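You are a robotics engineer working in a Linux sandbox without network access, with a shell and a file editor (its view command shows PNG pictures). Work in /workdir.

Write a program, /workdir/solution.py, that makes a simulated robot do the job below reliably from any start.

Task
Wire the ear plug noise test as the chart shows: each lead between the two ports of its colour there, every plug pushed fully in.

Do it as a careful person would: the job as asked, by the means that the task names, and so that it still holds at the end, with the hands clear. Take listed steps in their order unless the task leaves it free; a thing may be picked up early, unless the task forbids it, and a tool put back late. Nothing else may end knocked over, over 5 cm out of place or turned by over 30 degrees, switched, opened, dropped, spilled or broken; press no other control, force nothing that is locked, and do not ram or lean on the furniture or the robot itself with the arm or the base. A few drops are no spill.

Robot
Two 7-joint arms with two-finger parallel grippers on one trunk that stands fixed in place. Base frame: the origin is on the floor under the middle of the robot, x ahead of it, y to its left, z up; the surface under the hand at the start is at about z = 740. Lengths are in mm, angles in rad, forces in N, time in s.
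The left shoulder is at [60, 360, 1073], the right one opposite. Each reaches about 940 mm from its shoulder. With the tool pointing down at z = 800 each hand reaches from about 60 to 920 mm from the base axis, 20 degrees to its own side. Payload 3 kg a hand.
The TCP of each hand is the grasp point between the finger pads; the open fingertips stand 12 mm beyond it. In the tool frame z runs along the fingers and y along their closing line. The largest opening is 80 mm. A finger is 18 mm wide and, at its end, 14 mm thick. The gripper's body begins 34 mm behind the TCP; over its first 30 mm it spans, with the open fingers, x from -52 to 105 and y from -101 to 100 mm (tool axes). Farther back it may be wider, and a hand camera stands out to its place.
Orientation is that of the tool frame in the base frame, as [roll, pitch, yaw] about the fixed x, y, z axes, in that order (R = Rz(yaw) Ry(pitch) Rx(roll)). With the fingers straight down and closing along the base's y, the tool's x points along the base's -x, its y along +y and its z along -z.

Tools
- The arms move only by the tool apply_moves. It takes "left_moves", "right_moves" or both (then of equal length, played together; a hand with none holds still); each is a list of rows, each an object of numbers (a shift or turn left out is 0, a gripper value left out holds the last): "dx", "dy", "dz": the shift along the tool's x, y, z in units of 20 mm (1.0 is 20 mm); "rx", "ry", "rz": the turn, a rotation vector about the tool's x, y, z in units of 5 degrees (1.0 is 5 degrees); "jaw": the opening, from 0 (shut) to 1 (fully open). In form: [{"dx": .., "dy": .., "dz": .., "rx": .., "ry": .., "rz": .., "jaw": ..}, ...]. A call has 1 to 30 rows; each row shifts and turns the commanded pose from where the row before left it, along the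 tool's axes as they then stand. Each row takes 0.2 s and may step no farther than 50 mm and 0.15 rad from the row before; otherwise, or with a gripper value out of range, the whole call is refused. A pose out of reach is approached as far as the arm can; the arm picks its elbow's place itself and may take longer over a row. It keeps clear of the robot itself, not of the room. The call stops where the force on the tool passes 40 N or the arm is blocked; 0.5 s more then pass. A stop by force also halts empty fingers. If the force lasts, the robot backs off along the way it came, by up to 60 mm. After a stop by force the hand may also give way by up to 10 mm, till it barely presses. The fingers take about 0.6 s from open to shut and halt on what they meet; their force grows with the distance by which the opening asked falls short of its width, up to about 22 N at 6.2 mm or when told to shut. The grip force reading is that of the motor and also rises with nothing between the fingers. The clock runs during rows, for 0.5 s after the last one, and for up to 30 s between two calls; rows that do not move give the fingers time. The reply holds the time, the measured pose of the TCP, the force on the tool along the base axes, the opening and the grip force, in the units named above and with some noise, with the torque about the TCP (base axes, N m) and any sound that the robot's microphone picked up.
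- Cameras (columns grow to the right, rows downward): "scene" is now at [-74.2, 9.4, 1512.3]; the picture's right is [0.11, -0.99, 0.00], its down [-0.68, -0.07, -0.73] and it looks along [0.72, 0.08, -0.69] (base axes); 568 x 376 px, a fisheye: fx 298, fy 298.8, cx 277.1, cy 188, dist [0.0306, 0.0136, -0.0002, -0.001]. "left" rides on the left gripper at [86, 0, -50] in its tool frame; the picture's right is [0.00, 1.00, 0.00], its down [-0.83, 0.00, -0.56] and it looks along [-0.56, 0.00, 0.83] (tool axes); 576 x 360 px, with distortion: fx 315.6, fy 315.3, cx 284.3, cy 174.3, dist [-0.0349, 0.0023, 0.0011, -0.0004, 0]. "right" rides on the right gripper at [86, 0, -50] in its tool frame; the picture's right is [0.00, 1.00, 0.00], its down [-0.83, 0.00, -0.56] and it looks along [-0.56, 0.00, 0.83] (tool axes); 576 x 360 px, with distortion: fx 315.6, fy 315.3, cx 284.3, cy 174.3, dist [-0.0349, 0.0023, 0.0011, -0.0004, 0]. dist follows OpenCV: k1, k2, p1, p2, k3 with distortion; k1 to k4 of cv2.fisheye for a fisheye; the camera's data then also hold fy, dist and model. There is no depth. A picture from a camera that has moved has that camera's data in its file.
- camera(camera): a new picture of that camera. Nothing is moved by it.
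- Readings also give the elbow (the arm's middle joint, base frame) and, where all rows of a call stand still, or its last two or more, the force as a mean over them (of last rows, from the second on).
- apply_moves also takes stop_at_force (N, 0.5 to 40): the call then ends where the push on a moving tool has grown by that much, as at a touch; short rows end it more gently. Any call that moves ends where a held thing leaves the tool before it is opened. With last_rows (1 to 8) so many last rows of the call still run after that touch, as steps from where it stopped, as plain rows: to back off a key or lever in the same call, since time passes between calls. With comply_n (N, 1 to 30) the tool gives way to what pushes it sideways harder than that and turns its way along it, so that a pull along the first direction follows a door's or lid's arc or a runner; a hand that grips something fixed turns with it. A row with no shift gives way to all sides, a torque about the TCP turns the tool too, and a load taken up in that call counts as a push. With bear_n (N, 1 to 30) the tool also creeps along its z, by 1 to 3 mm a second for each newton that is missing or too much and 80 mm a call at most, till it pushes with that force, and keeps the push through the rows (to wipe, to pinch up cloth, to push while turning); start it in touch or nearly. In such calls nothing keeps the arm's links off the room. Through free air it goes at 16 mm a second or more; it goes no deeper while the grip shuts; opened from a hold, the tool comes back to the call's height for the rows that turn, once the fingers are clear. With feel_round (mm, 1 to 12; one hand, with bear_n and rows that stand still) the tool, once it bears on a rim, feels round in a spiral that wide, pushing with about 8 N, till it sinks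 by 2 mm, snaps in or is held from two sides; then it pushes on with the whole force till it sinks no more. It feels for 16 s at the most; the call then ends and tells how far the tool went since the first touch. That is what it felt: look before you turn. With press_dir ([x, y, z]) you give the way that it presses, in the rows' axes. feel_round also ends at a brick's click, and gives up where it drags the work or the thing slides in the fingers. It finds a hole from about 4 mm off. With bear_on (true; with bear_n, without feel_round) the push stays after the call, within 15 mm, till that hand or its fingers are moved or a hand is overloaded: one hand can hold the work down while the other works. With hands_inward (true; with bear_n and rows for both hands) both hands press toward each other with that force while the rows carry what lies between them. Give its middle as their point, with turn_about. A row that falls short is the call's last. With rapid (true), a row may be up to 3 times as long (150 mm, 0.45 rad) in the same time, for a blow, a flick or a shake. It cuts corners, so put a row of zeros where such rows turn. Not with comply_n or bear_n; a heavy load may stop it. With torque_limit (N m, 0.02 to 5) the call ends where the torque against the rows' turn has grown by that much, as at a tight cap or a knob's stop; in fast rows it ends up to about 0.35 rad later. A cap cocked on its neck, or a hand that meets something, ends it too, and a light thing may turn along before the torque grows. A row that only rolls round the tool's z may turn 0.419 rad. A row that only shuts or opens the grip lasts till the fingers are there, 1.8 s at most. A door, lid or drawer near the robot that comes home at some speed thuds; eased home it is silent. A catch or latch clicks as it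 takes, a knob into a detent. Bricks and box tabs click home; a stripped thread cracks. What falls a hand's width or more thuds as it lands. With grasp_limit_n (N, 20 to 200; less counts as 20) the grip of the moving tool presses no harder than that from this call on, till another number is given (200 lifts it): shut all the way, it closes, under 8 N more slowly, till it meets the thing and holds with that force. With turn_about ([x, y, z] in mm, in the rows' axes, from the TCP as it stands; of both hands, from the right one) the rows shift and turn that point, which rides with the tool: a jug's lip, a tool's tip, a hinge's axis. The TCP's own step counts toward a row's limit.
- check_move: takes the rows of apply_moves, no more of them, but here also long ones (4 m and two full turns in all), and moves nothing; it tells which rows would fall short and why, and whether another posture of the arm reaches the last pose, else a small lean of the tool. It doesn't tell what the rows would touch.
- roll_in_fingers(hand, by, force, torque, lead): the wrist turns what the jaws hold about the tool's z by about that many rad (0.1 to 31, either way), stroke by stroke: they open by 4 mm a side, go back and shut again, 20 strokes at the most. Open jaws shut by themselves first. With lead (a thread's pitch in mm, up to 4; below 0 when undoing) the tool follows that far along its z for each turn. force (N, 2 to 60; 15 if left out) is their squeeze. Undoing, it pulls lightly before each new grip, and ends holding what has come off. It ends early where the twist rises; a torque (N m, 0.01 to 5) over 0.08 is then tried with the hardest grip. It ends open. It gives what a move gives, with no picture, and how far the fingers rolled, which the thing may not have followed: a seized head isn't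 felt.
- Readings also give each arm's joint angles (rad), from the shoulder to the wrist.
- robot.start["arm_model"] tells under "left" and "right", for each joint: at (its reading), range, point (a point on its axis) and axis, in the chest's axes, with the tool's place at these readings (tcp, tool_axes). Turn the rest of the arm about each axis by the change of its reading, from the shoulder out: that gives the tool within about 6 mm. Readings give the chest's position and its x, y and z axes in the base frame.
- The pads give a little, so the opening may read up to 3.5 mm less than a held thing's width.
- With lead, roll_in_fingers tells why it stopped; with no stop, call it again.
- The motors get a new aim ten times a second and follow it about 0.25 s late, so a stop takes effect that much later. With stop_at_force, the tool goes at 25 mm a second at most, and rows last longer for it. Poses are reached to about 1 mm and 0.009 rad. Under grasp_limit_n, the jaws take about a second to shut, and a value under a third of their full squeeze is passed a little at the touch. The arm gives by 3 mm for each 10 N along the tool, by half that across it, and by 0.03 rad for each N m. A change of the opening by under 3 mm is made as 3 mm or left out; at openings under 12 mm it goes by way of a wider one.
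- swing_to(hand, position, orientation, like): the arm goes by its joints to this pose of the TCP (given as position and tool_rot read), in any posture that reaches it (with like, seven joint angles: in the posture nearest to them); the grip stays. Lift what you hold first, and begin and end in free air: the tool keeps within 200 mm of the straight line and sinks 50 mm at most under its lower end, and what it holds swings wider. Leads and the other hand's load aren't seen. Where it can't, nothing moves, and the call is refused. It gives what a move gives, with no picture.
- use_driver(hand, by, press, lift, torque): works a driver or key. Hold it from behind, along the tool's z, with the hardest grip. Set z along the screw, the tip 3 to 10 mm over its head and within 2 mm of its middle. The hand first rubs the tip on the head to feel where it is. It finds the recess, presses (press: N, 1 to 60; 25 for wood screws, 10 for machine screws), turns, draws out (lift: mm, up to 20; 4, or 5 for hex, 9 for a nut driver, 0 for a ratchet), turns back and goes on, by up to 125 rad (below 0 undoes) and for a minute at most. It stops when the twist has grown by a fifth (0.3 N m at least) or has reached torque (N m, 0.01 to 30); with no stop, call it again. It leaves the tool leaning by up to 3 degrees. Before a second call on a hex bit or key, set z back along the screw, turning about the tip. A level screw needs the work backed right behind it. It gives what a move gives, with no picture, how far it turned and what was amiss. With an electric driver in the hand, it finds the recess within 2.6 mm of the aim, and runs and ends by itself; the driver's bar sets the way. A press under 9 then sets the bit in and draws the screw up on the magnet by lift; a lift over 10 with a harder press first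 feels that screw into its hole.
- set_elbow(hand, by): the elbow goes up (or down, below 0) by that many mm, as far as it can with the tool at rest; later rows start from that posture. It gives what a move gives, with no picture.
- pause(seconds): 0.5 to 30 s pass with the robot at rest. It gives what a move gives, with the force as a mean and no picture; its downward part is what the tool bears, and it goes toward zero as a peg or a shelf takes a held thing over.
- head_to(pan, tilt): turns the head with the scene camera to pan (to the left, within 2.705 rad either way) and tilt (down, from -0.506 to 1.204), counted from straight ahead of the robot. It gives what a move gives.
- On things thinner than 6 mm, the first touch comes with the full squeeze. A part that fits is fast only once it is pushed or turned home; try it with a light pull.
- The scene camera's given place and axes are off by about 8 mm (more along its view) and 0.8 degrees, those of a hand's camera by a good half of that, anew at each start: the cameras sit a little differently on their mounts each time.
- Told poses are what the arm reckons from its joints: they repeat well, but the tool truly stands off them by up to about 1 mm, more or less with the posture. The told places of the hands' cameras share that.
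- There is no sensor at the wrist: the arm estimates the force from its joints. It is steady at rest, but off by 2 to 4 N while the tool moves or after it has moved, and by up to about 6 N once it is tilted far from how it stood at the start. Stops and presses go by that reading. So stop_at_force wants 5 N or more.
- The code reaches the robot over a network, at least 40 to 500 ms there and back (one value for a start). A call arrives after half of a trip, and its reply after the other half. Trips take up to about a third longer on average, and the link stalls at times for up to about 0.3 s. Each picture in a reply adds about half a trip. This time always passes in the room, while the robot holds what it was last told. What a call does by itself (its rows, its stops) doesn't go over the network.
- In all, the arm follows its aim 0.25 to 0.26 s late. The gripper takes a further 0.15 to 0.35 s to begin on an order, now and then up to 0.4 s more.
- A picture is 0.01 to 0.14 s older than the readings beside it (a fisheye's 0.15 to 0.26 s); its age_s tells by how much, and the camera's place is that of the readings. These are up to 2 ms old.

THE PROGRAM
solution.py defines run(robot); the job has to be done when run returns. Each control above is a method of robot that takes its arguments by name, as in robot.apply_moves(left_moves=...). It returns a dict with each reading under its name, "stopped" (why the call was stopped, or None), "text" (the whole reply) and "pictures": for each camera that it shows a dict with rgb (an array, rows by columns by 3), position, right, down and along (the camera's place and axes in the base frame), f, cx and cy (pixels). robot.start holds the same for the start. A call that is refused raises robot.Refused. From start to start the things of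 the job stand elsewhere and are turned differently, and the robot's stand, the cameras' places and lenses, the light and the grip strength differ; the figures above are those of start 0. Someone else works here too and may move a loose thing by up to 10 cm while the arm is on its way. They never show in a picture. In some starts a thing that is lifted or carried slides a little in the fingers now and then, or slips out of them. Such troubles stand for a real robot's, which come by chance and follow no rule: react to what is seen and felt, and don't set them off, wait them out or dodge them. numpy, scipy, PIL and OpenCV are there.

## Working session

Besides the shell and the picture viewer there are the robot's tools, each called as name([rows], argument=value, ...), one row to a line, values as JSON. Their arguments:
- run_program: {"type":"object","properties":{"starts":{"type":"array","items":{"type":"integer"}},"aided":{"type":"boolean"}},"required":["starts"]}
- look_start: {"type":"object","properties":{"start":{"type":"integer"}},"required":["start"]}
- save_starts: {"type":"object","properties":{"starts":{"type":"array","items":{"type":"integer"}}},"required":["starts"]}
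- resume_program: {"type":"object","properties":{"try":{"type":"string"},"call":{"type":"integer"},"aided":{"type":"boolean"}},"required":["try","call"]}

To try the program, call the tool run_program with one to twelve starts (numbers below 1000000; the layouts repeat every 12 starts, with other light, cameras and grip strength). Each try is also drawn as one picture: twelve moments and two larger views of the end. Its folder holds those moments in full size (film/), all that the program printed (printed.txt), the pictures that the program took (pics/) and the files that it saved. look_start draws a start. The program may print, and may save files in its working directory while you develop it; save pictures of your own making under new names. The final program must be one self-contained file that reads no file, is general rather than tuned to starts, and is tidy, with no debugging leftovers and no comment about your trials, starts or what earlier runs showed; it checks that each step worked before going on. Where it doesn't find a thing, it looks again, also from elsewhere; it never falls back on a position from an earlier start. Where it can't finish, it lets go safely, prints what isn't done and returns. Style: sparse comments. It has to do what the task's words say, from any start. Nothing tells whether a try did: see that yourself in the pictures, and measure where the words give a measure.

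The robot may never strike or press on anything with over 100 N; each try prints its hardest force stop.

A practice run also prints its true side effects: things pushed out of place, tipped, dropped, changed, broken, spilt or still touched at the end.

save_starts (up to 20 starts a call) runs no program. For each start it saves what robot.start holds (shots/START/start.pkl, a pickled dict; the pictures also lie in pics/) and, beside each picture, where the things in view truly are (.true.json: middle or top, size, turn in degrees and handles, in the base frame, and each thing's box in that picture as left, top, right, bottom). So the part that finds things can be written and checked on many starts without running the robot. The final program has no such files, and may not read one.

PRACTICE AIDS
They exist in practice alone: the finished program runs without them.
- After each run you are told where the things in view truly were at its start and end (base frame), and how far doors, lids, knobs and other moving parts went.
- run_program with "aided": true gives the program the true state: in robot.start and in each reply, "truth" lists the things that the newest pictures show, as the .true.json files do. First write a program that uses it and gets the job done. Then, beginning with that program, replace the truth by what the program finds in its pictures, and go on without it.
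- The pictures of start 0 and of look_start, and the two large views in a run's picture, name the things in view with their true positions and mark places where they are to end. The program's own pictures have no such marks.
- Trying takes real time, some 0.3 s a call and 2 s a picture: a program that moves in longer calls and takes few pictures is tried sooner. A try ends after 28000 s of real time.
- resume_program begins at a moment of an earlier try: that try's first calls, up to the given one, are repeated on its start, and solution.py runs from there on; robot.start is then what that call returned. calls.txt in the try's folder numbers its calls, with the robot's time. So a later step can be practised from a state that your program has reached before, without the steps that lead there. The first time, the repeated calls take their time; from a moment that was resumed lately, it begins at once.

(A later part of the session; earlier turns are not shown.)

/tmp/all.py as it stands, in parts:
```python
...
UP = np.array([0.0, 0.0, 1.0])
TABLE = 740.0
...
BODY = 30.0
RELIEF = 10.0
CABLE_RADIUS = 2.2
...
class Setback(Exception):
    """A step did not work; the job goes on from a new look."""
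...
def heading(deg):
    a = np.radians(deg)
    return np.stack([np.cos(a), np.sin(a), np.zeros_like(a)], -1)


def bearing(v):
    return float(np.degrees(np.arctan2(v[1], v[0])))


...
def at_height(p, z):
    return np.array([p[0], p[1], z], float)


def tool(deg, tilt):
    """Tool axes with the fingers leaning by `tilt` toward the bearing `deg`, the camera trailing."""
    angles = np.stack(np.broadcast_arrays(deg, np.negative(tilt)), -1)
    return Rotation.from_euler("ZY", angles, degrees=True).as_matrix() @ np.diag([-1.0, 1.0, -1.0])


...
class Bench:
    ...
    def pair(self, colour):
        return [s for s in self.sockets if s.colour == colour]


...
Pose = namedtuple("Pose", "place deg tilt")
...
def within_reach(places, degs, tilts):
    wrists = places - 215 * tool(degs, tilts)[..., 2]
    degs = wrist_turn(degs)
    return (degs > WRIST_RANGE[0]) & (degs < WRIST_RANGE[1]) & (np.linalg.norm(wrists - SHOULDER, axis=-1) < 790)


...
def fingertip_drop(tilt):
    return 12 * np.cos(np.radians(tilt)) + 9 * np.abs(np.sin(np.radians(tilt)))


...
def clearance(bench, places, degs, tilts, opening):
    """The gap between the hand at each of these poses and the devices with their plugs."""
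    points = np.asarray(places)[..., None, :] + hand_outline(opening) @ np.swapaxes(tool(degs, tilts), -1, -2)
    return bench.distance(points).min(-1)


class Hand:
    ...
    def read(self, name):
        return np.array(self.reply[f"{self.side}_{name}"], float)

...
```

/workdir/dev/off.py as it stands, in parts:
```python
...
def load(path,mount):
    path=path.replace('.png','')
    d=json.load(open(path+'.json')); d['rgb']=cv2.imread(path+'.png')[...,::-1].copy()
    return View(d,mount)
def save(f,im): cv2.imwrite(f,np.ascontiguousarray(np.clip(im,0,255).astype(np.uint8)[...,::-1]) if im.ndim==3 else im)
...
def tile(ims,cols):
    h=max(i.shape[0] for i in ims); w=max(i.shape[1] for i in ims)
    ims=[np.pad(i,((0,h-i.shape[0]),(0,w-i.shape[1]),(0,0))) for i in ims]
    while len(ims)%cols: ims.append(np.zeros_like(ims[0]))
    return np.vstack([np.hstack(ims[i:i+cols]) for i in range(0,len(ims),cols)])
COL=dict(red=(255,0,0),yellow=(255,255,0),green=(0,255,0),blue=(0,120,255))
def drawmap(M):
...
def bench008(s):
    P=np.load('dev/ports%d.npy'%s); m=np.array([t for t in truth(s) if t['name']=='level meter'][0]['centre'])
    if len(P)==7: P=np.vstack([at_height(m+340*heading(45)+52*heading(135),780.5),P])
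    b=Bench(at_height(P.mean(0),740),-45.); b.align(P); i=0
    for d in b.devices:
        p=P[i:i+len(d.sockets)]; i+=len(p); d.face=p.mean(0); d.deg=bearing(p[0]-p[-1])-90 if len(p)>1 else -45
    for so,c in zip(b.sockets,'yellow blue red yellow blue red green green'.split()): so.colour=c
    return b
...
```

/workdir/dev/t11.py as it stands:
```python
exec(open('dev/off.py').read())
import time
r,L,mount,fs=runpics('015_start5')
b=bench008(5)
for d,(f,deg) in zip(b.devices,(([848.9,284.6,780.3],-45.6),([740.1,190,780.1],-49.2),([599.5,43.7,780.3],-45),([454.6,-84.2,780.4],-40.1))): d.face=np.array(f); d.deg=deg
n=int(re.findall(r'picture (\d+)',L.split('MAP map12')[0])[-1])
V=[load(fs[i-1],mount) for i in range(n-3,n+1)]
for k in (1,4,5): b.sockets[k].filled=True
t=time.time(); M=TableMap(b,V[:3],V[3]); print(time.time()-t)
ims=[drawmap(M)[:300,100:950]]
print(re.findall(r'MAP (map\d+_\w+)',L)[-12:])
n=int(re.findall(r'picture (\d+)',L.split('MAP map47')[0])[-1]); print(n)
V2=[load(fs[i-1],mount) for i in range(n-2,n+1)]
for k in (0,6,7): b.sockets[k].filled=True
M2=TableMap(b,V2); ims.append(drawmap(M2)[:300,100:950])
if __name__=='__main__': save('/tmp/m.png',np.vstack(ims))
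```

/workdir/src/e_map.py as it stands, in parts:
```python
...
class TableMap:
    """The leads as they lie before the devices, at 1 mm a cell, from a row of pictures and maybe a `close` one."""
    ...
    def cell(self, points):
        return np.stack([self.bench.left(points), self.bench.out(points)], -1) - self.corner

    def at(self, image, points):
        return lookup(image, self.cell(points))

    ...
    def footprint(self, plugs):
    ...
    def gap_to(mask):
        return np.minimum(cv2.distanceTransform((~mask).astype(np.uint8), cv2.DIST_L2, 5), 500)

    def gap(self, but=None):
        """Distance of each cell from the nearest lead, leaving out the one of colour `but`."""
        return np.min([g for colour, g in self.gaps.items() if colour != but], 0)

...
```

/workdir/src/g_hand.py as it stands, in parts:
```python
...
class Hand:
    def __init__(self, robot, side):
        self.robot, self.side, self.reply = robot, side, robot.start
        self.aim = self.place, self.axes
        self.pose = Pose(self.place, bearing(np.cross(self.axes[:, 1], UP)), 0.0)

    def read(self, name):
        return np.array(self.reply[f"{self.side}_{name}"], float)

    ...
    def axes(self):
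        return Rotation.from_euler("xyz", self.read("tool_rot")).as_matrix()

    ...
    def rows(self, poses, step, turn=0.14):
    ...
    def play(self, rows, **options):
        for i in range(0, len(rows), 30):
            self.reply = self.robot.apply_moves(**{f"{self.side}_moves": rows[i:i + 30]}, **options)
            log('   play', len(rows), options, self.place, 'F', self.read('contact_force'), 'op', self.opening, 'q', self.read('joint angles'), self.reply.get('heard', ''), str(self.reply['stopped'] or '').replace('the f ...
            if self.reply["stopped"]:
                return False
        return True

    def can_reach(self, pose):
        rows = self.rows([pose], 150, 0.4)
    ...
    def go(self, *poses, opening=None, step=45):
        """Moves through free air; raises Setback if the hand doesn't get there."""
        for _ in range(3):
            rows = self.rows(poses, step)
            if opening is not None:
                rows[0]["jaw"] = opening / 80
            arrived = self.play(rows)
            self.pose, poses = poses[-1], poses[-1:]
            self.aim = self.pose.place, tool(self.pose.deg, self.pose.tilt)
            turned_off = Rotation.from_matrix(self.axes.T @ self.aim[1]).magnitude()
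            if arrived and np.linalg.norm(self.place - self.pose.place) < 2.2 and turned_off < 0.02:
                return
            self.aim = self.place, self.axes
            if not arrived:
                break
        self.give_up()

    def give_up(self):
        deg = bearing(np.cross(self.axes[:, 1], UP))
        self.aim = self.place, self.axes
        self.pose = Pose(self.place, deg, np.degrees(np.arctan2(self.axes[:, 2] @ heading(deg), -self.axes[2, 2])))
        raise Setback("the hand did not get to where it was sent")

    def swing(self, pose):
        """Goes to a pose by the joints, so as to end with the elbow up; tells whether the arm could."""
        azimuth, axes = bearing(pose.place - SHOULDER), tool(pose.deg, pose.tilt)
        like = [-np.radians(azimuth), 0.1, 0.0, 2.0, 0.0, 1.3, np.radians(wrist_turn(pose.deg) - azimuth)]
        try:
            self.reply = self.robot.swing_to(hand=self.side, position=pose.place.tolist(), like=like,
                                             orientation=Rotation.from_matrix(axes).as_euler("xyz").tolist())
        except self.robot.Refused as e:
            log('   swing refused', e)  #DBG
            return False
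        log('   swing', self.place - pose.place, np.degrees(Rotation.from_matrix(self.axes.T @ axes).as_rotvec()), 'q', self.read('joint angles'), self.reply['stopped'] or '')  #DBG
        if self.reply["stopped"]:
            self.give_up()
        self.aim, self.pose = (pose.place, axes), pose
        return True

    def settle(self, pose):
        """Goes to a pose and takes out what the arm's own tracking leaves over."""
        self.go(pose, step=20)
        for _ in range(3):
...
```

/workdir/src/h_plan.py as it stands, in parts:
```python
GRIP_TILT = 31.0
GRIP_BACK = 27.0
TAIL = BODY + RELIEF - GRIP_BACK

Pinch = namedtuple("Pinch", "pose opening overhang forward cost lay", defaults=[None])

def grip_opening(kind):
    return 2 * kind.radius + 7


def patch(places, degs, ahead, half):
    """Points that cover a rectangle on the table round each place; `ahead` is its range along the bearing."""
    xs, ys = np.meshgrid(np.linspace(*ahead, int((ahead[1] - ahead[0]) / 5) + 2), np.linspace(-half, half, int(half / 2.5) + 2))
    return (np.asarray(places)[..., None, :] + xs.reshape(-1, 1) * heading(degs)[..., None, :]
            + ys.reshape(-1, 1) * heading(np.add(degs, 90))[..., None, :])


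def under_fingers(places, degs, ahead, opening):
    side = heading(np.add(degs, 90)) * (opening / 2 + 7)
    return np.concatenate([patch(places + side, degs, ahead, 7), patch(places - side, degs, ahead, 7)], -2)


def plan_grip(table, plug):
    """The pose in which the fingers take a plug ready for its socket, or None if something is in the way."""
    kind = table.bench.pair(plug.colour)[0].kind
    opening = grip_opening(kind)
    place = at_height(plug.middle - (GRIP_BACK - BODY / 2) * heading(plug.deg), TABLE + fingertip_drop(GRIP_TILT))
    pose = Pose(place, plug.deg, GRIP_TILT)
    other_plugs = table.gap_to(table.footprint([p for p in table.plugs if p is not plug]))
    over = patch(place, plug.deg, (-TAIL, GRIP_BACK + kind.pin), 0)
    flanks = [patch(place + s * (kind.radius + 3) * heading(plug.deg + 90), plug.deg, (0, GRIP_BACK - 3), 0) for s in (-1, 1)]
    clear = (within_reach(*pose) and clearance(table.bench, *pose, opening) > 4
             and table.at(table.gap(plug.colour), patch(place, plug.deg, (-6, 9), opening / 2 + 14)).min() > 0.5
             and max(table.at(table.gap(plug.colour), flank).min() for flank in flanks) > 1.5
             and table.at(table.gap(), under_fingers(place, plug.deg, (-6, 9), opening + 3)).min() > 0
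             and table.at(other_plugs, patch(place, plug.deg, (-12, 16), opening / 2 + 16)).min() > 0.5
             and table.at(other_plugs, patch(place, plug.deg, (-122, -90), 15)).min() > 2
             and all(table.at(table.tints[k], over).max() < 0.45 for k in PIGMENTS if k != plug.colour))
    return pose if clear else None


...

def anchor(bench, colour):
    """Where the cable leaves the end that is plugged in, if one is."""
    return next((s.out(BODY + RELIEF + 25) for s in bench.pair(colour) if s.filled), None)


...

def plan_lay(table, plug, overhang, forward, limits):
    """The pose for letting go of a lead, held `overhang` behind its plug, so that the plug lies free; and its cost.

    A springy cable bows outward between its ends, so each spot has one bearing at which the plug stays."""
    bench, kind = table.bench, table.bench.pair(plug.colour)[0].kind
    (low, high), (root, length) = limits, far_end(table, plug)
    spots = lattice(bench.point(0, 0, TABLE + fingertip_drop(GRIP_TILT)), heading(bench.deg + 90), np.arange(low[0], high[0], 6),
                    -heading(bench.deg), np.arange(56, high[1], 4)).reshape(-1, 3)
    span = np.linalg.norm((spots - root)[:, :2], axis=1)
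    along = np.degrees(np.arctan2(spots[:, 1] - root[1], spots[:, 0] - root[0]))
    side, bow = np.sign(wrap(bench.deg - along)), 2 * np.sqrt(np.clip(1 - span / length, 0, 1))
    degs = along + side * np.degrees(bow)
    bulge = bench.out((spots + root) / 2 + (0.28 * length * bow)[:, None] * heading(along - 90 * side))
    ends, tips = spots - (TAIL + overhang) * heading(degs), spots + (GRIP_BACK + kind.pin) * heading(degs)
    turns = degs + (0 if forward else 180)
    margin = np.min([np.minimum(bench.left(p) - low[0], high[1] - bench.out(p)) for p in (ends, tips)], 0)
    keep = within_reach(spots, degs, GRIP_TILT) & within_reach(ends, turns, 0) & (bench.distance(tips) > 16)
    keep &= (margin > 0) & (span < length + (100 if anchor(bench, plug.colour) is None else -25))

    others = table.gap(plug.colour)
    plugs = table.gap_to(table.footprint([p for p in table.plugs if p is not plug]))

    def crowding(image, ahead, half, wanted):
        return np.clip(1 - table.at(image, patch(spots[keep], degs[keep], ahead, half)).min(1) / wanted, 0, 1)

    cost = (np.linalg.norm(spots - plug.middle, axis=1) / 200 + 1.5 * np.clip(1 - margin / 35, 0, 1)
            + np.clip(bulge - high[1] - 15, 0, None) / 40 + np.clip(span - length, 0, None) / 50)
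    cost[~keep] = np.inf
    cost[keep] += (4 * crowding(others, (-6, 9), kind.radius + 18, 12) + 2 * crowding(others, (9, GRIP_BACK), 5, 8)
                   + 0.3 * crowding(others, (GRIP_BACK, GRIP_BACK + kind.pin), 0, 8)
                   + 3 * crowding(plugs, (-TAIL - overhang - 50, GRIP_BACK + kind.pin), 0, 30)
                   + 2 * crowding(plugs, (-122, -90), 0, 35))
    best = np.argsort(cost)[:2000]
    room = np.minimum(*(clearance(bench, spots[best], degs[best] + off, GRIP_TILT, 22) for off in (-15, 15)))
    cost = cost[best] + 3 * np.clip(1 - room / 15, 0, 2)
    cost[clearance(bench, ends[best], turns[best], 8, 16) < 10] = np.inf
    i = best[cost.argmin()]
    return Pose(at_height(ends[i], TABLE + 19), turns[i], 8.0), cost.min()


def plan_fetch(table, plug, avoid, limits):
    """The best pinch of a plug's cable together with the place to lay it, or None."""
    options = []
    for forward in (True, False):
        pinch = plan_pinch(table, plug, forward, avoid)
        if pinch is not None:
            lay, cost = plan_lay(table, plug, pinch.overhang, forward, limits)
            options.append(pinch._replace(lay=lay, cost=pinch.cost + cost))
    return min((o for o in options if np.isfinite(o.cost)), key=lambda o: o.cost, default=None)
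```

```bash
cd /workdir && python3 - <<'E'
p='src/h_plan.py'; s=open(p).read()
s=s.replace('''Pinch = namedtuple("Pinch", "pose opening overhang forward cost lay", defaults=[None])''','''# A hold for moving a plug to a better place; `overhang` counts from the end of its relief, below 0 on the body.
Pinch = namedtuple("Pinch", "pose width opening overhang forward cost lay", defaults=[None])''')
old=s[s.index("def plan_grip("):s.index("def anchor(")]
new='''def draw_back(table, plug, place):
    """How far a plug held at `place` must go backward to be out from under other cables."""
    ahead = np.arange(0, GRIP_BACK + table.bench.pair(plug.colour)[0].kind.pin + 4, 2.0)
    crossed = table.at(table.gap(plug.colour), place + np.outer(ahead, heading(plug.deg))) < 1.5
    return ahead[-1] - ahead[crossed].min() + 4 if crossed.any() else 0.0


def plan_grip(table, plug):
    """The pose in which the fingers take a plug ready for its socket, or None if something is in the way."""
    kind = table.bench.pair(plug.colour)[0].kind
    opening = grip_opening(kind)
    place = at_height(plug.middle - (GRIP_BACK - BODY / 2) * heading(plug.deg), TABLE + fingertip_drop(GRIP_TILT))
    way = place - np.outer([0, draw_back(table, plug, place)], heading(plug.deg))
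    others, other_plugs = table.gap(plug.colour), table.gap_to_plugs(plug)
    flanks = [patch(place + s * (kind.radius + 3) * heading(plug.deg + 90), plug.deg, (0, GRIP_BACK - 3), 0) for s in (-1, 1)]
    clear = (within_reach(place, plug.deg, GRIP_TILT) and clearance(table.bench, way, plug.deg, GRIP_TILT, opening).min() > 4
             and table.at(others, patch(place, plug.deg, (-6, 9), opening / 2 + 14)).min() > 0.5
             and max(table.at(others, flank).min() for flank in flanks) > 1.5
             and table.at(table.gap(), under_fingers(place, plug.deg, (-6, 9), opening + 3)).min() > 0
             and table.at(table.gap_aloft, patch(place, plug.deg, (-8, 14), opening / 2 + 14)).min() > 1
             and table.at(other_plugs, patch(place, plug.deg, (-12, 16), opening / 2 + 16)).min() > 0.5
             and table.at(other_plugs, patch(place, plug.deg, (-122, -90), 15)).min() > 2)
    return Pose(place, plug.deg, GRIP_TILT) if clear else None


def plan_pinch(table, plug, on_body, forward, tried):
    """The best way to take a lead by its cable, or by its plug with fingers that may stand on other cables.

    A skewed pinch keeps the wide gripper off the devices."""
    others, anything = table.gap(plug.colour), table.gap()
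    if on_body:
        width, overhangs = 2 * table.bench.pair(plug.colour)[0].kind.radius, np.arange(-35.0, -13, 3)
        spots = plug.middle - np.outer(overhangs + RELIEF + BODY / 2, heading(plug.deg))
        toward, postures = np.full(len(spots), plug.deg), product((0, 15, -15, 30, -30), (0,))
        in_way = np.minimum(table.gap_to_plugs(plug), table.gap_aloft)
        crossed = table.at(others, patch(spots, toward, (-11, 11), 1.5)).min(1) < 1
        extra = np.abs(overhangs + 22) / 25 + np.where(crossed, np.inf, 0)
    else:
        index = np.arange(3, min(len(plug.cable) - 2, 62))
        if not len(index):
            return None
        width, overhangs, spots = 2 * CABLE_RADIUS, 4.0 * index, plug.cable[index]
        chords = plug.cable[index - 2] - plug.cable[index + 2]
        toward = np.degrees(np.arctan2(chords[:, 1], chords[:, 0]))
        postures = product((0, 25, -25, 45, -45, 58, -58, 69, -69), (8, 16, 24))
        in_way, extra = np.minimum(others, table.gap_to_plugs()), 0.3 + overhangs / 36
    extra = extra + sum(1.5 * (np.linalg.norm((spots - place)[:, :2], axis=1) < 14) for place in tried)
    best = None
    for skew, tilt in postures:
        opening = min((width + 18 * np.sin(np.radians(abs(skew))) + (7 if on_body else 10.6)) / np.cos(np.radians(skew)), 80)
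        places = spots + np.outer(TABLE + fingertip_drop(tilt) - spots[:, 2], UP)
        degs = toward + skew + (0 if forward else 180)
        room = clearance(table.bench, places, degs, tilt, opening)
        landing = table.at(anything, under_fingers(places, degs, (-8, 8), opening + 3 * on_body)).min(1)
        free = table.at(in_way, patch(places, degs, (-9, 9), opening / 2 + 14)).min(1)
        cost = (extra + (skew / (30 if on_body else 55)) ** 2 + tilt / 100 + np.clip(1 - room / 12, 0, 1)
                + np.clip(1 - landing / (1 if on_body else 4), 0, 1) + np.clip(1 - free / 5, 0, 1))
        cost[(room < 2.5) | (landing < 0.7 * (not on_body)) | (free < 1) | ~within_reach(places, degs, tilt)] = np.inf
        i = cost.argmin()
        if np.isfinite(cost[i]) and (best is None or cost[i] < best.cost):
            best = Pinch(Pose(places[i], degs[i], tilt), width, opening, overhangs[i], forward, cost[i])
    return best


'''
s=s.replace(old,new)
s=s.replace('''def plan_lay(table, plug, overhang, forward, limits):''','''def plan_lay(table, plug, overhang, forward, tilt, limits):''')
s=s.replace('''    keep &= (margin > 0) & (span < length + (100 if anchor(bench, plug.colour) is None else -25))

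    others = table.gap(plug.colour)
    plugs = table.gap_to(table.footprint([p for p in table.plugs if p is not plug]))
''','''    keep &= (margin > 0) & (span > 140) & (span < length + (100 if anchor(bench, plug.colour) is None else -25))
    others, plugs = table.gap(plug.colour), table.gap_to_plugs(plug)
''')
s=s.replace('''            + np.clip(bulge - high[1] - 15, 0, None) / 40 + np.clip(span - length, 0, None) / 50)''','''            + np.clip(bulge - high[1] - 25, 0, None) / 40 + np.clip(span - length, 0, None) / 50
            + np.clip(250 - span, 0, None) / 25)''')
s=s.replace('''                   + 2 * crowding(plugs, (-122, -90), 0, 35))''','''                   + 2 * crowding(plugs, (-122, -90), 0, 35)
                   + 2 * crowding(table.gap_aloft, (-60, GRIP_BACK + kind.pin), 0, 15))''')
s=s.replace('''    cost[clearance(bench, ends[best], turns[best], 8, 16) < 10] = np.inf''','''    cost[clearance(bench, ends[best], turns[best], tilt, 25) < 10] = np.inf''')
s=s.replace('''    return Pose(at_height(ends[i], TABLE + 19), turns[i], 8.0), cost.min()''','''    return Pose(at_height(ends[i], TABLE + fingertip_drop(tilt) + 6), turns[i], tilt), cost.min()''')
old=s[s.index("def plan_fetch("):]
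new='''def plan_fetch(table, plug, tried, limits):
    """The best pinch of a plug's lead together with the place to lay it, or None."""
    options = []
    for on_body, forward in product((True, False), repeat=2):
        pinch = plan_pinch(table, plug, on_body, forward, tried)
        if pinch is not None and all(pinch.cost < o.cost - 0.5 for o in options):
            lay, cost = plan_lay(table, plug, pinch.overhang, forward, min(pinch.pose.tilt, 8), limits)
            options.append(pinch._replace(lay=lay, cost=pinch.cost + cost))
    return min((o for o in options if np.isfinite(o.cost)), key=lambda o: o.cost, default=None)
'''
s=s.replace(old,new)
open(p,'w').write(s)

p='src/e_map.py'; s=open(p).read()
s=s.replace('''    def gap(self, but=None):''','''    def gap_to_plugs(self, but=None):
        return self.gap_to(self.footprint([p for p in self.plugs if p is not but]))

    def gap(self, but=None):''')
open(p,'w').write(s)
E
cat > dev/t6.py <<'E'
exec(open('/workdir/dev/off.py').read())
import time
def show(M,lim):
    b=M.bench; im=drawmap(M); line=''; t=time.time()
    I=lambda p: tuple(int(round(x)) for x in M.cell(p))
    for p in M.plugs:
        g=plan_grip(M,p)
        if g is not None: line+=' %s:grip%d'%(p.colour[0],draw_back(M,p,g.place)); cv2.circle(im,I(g.place),8,(255,255,255),2); continue
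        pi=plan_fetch(M,p,[],lim)
        if pi is None: line+=' %s:NONE'%p.colour[0]; continue
        line+=' %s:(%.1f L%d o%d t%d %s)'%(p.colour[0],pi.cost,pi.overhang,pi.opening,pi.pose.tilt,'F' if pi.forward else 'B')
        cv2.line(im,I(pi.pose.place+heading(pi.pose.deg+90)*(pi.opening/2+14)),I(pi.pose.place-heading(pi.pose.deg+90)*(pi.opening/2+14)),(255,0,255),2)
        l=pi.lay; d=l.deg+(0 if pi.forward else 180)
        cv2.arrowedLine(im,I(l.place),I(l.place+heading(d)*(pi.overhang+40+b.pair(p.colour)[0].kind.pin)),COL[p.colour],2)
        cv2.circle(im,I(l.place+heading(d)*(pi.overhang+TAIL)),5,COL[p.colour],1)
    print(line,'%.1f'%(time.time()-t)); return im
if len(sys.argv)>1 and sys.argv[1]=='all':
  out=[]
  for s in range(12):
    fs=sorted(glob.glob('runs/008_start%d/pics/*_left.png'%s))[1:]
    mount=np.load('dev/mount%d.npy'%s); b=bench008(s)
    M=TableMap(b,[load(f,mount) for f in fs[:3]])
    cells=np.argwhere(M.gap()==0)[:,::-1]+M.corner; lim=(cells.min(0),cells.max(0))
    print(s,end=''); im=show(M,lim)
    out.append(cv2.resize(im[20:300,110:960],None,fx=.8,fy=.8,interpolation=cv2.INTER_AREA))
  save('/tmp/m.png',tile(out,2))
E
cat > dev/t12.py <<'E'
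exec(open('dev/t6.py').read()); exec(open('dev/t11.py').read())
b.sockets[0].filled=b.sockets[6].filled=b.sockets[7].filled=False
lim=(np.array([-315,-25]),np.array([300,225]))
i1=show(M,lim)
b.sockets[0].filled=b.sockets[6].filled=b.sockets[7].filled=True
save('/tmp/m.png',np.vstack([i1[:300,100:950],show(M2,lim)[:300,100:950]]))
E
python3 dev/t12.py
```

```text
1.195338249206543
['map38_close', 'map39_survey', 'map40_close', 'map41_survey', 'map42_close', 'map43_survey', 'map44_close', 'map45_survey', 'map46_close', 'map47_survey', 'map48_survey', 'map49_survey']
160
 r:grip0 y:grip0 y:grip0 g:grip0 g:grip0 0.0
 r:NONE y:(0.8 L-26 o19 t0 F) 0.7
```

View /tmp/m.png

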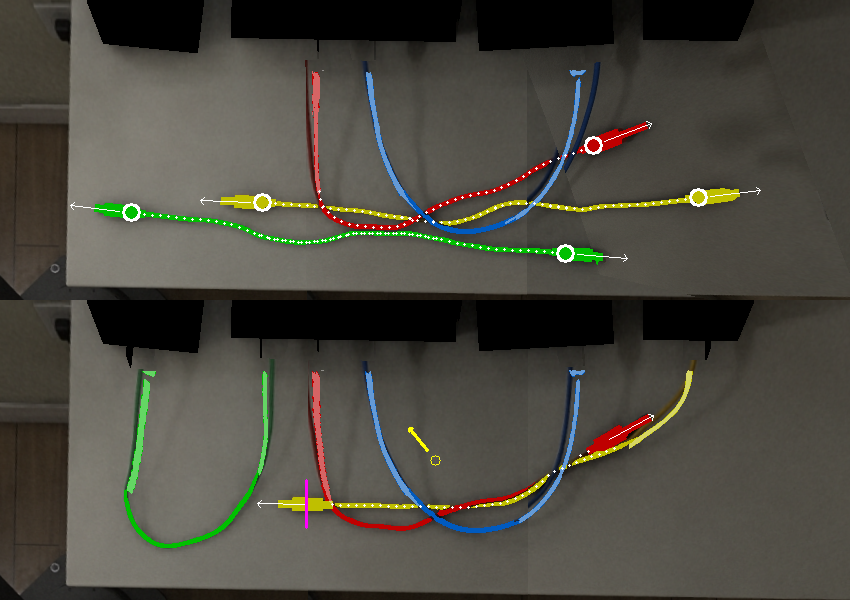

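```bash
cd /workdir && python3 - <<'E'
p='src/h_plan.py'; s=open(p).read()
s=s.replace('''        in_way = np.minimum(table.gap_to_plugs(plug), table.gap_aloft)
        crossed = table.at(others, patch(spots, toward, (-11, 11), 1.5)).min(1) < 1
        extra = np.abs(overhangs + 22) / 25 + np.where(crossed, np.inf, 0)
''','''        crossed = table.at(others, patch(spots, toward, (-11, 11), 1.5)).min(1) < 1
        aloft = table.at(table.gap_aloft, patch(spots, toward, (-9, 9), width / 2 + 18)).min(1)
        in_way = table.gap_to_plugs(plug)
        extra = np.abs(overhangs + 22) / 25 + 4 * np.clip(1 - aloft / 4, 0, 1) + np.where(crossed, np.inf, 0)
''')
open(p,'w').write(s)

p='src/g_hand.py'; s=open(p).read()
s=s.replace('''        self.pose = Pose(self.place, bearing(np.cross(self.axes[:, 1], UP)), 0.0)

''','''        self.pose = Pose(self.place, bearing(np.cross(self.axes[:, 1], UP)), 0.0)
        self.snaps = 0

''')
s=s.replace('''            if self.reply["stopped"]:
                return False
        return True

    def can_reach''','''            self.snaps += "snap" in str(self.reply.get("heard"))
            if self.reply["stopped"]:
                return False
        return True

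    def can_reach''')
old=s[s.index("            if not arrived:\n                break"):s.index("    def swing(self")]
new='''            if not arrived:
                break
        self.stay()
        raise Setback("the hand did not get to where it was sent")

    def stay(self):
        """Takes the measured pose as the one to go on from."""
        deg = bearing(np.cross(self.axes[:, 1], UP))
        self.aim = self.place, self.axes
        self.pose = Pose(self.place, deg, np.degrees(np.arctan2(self.axes[:, 2] @ heading(deg), -self.axes[2, 2])))

    def tow(self, poses):
        """Moves slowly with a lead in hand; if that pulls twice at the same spot, backs off and raises Setback."""
        way, done, last_stop = [self.pose, *poses], 0, np.full(3, np.inf)
        while not self.play(self.rows(way[done + 1:] or way[-1:], 26), stop_at_force=9):
            self.stay()
            done += int(np.argmin([np.linalg.norm(pose.place - self.place) for pose in way[done:]]))
            if self.opening < 0.5:
                raise Setback("the lead slipped out of the fingers")
            if np.linalg.norm(self.place - last_stop) < 20:
                self.go(way[max(done - 2, 0)], step=12)
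                raise Setback("the lead is caught on something")
            last_stop = self.place
        self.pose, self.aim = way[-1], (way[-1].place, tool(way[-1].deg, way[-1].tilt))
        if np.linalg.norm(self.place - self.pose.place) > 2.2:
            self.stay()
            self.go(way[-1], step=20)

'''
s=s.replace(old,new)
s=s.replace('''        if self.reply["stopped"]:
            self.give_up()
''','''        if self.reply["stopped"]:
            self.stay()
            return False
''')
open(p,'w').write(s)
E
python3 dev/t12.py | tail -2; python3 dev/t6.py all
```

```text
 r:grip0 y:grip0 y:grip0 g:grip0 g:grip0 0.0
 r:(2.5 L-23 o35 t0 F) y:(0.8 L-26 o19 t0 F) 0.9
0 r:(3.8 L28 o57 t24 B) r:NONE y:grip0 y:grip0 g:(1.3 L-23 o19 t0 F) g:grip0 b:(9.8 L204 o39 t8 F) b:(3.4 L32 o57 t24 B) 1.6
1 r:(3.8 L28 o39 t16 F) r:(3.3 L24 o39 t24 F) y:grip0 y:(3.8 L48 o57 t24 F) g:grip0 g:grip0 b:(1.9 L16 o24 t16 F) b:(6.4 L52 o80 t24 F) 1.8
2 r:(5.6 L116 o24 t16 F) r:(3.4 L28 o39 t24 F) y:(0.6 L-23 o19 t0 F) y:(1.2 L-23 o19 t0 F) g:grip0 g:(1.9 L-23 o19 t0 F) b:(0.3 L-23 o22 t0 F) b:(4.9 L28 o57 t24 F) 2.2
3 r:grip0 r:(1.2 L-23 o22 t0 F) y:grip0 y:(1.9 L-23 o19 t0 F) g:(2.2 L-23 o19 t0 F) g:(0.7 L-23 o19 t0 F) b:(5.6 L48 o80 t24 F) b:(4.2 L36 o57 t24 F) 2.2
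4 r:(2.3 L24 o39 t16 F) r:(2.1 L16 o24 t24 B) y:grip0 y:grip0 g:grip0 g:grip0 b:NONE b:(5.9 L48 o80 t24 F) 1.2
5 r:(0.9 L-23 o22 t0 F) r:(3.0 L40 o39 t8 F) y:grip0 y:grip0 g:grip0 g:grip0 b:(4.8 L48 o80 t24 F) b:(4.5 L48 o57 t24 F) 1.2
6 r:(2.0 L20 o24 t24 F) r:(3.6 L16 o24 t24 F) y:grip0 y:(5.2 L-23 o19 t0 F) g:(6.4 L92 o24 t8 F) g:(3.7 L16 o15 t8 F) b:(11.0 L72 o80 t24 F) b:(6.5 L36 o57 t24 F) 2.3
7 r:(7.7 L120 o24 t16 F) r:(7.7 L44 o80 t8 B) y:grip0 y:grip0 g:grip0 g:grip0 b:(10.6 L128 o57 t16 B) b:(6.8 L20 o39 t24 F) 1.3
8 r:(5.1 L28 o39 t24 F) r:(5.0 L48 o80 t24 F) y:grip0 y:grip0 g:grip0 g:grip0 b:(6.7 L92 o80 t8 B) b:(3.0 L20 o24 t8 F) 1.2
9 r:(2.8 L-29 o35 t0 F) r:(2.4 L20 o24 t24 F) y:grip0 y:grip0 g:grip0 g:(1.3 L-35 o19 t0 F) b:(6.5 L68 o80 t24 F) b:(5.1 L36 o57 t8 F) 1.7
10 r:(3.5 L40 o57 t16 B) r:(2.9 L24 o39 t24 B) y:(1.2 L-23 o19 t0 F) y:(2.1 L24 o39 t8 B) g:(0.5 L-23 o19 t0 F) g:grip0 b:(5.7 L44 o80 t24 B) b:NONE 2.1
11 r:(5.9 L56 o80 t16 F) r:(5.3 L36 o57 t24 F) y:grip0 y:(3.9 L-23 o19 t0 F) g:(2.0 L-23 o19 t0 F) g:grip0 b:(13.3 L196 o39 t24 F) b:(5.7 L32 o57 t16 F) 2.4
```

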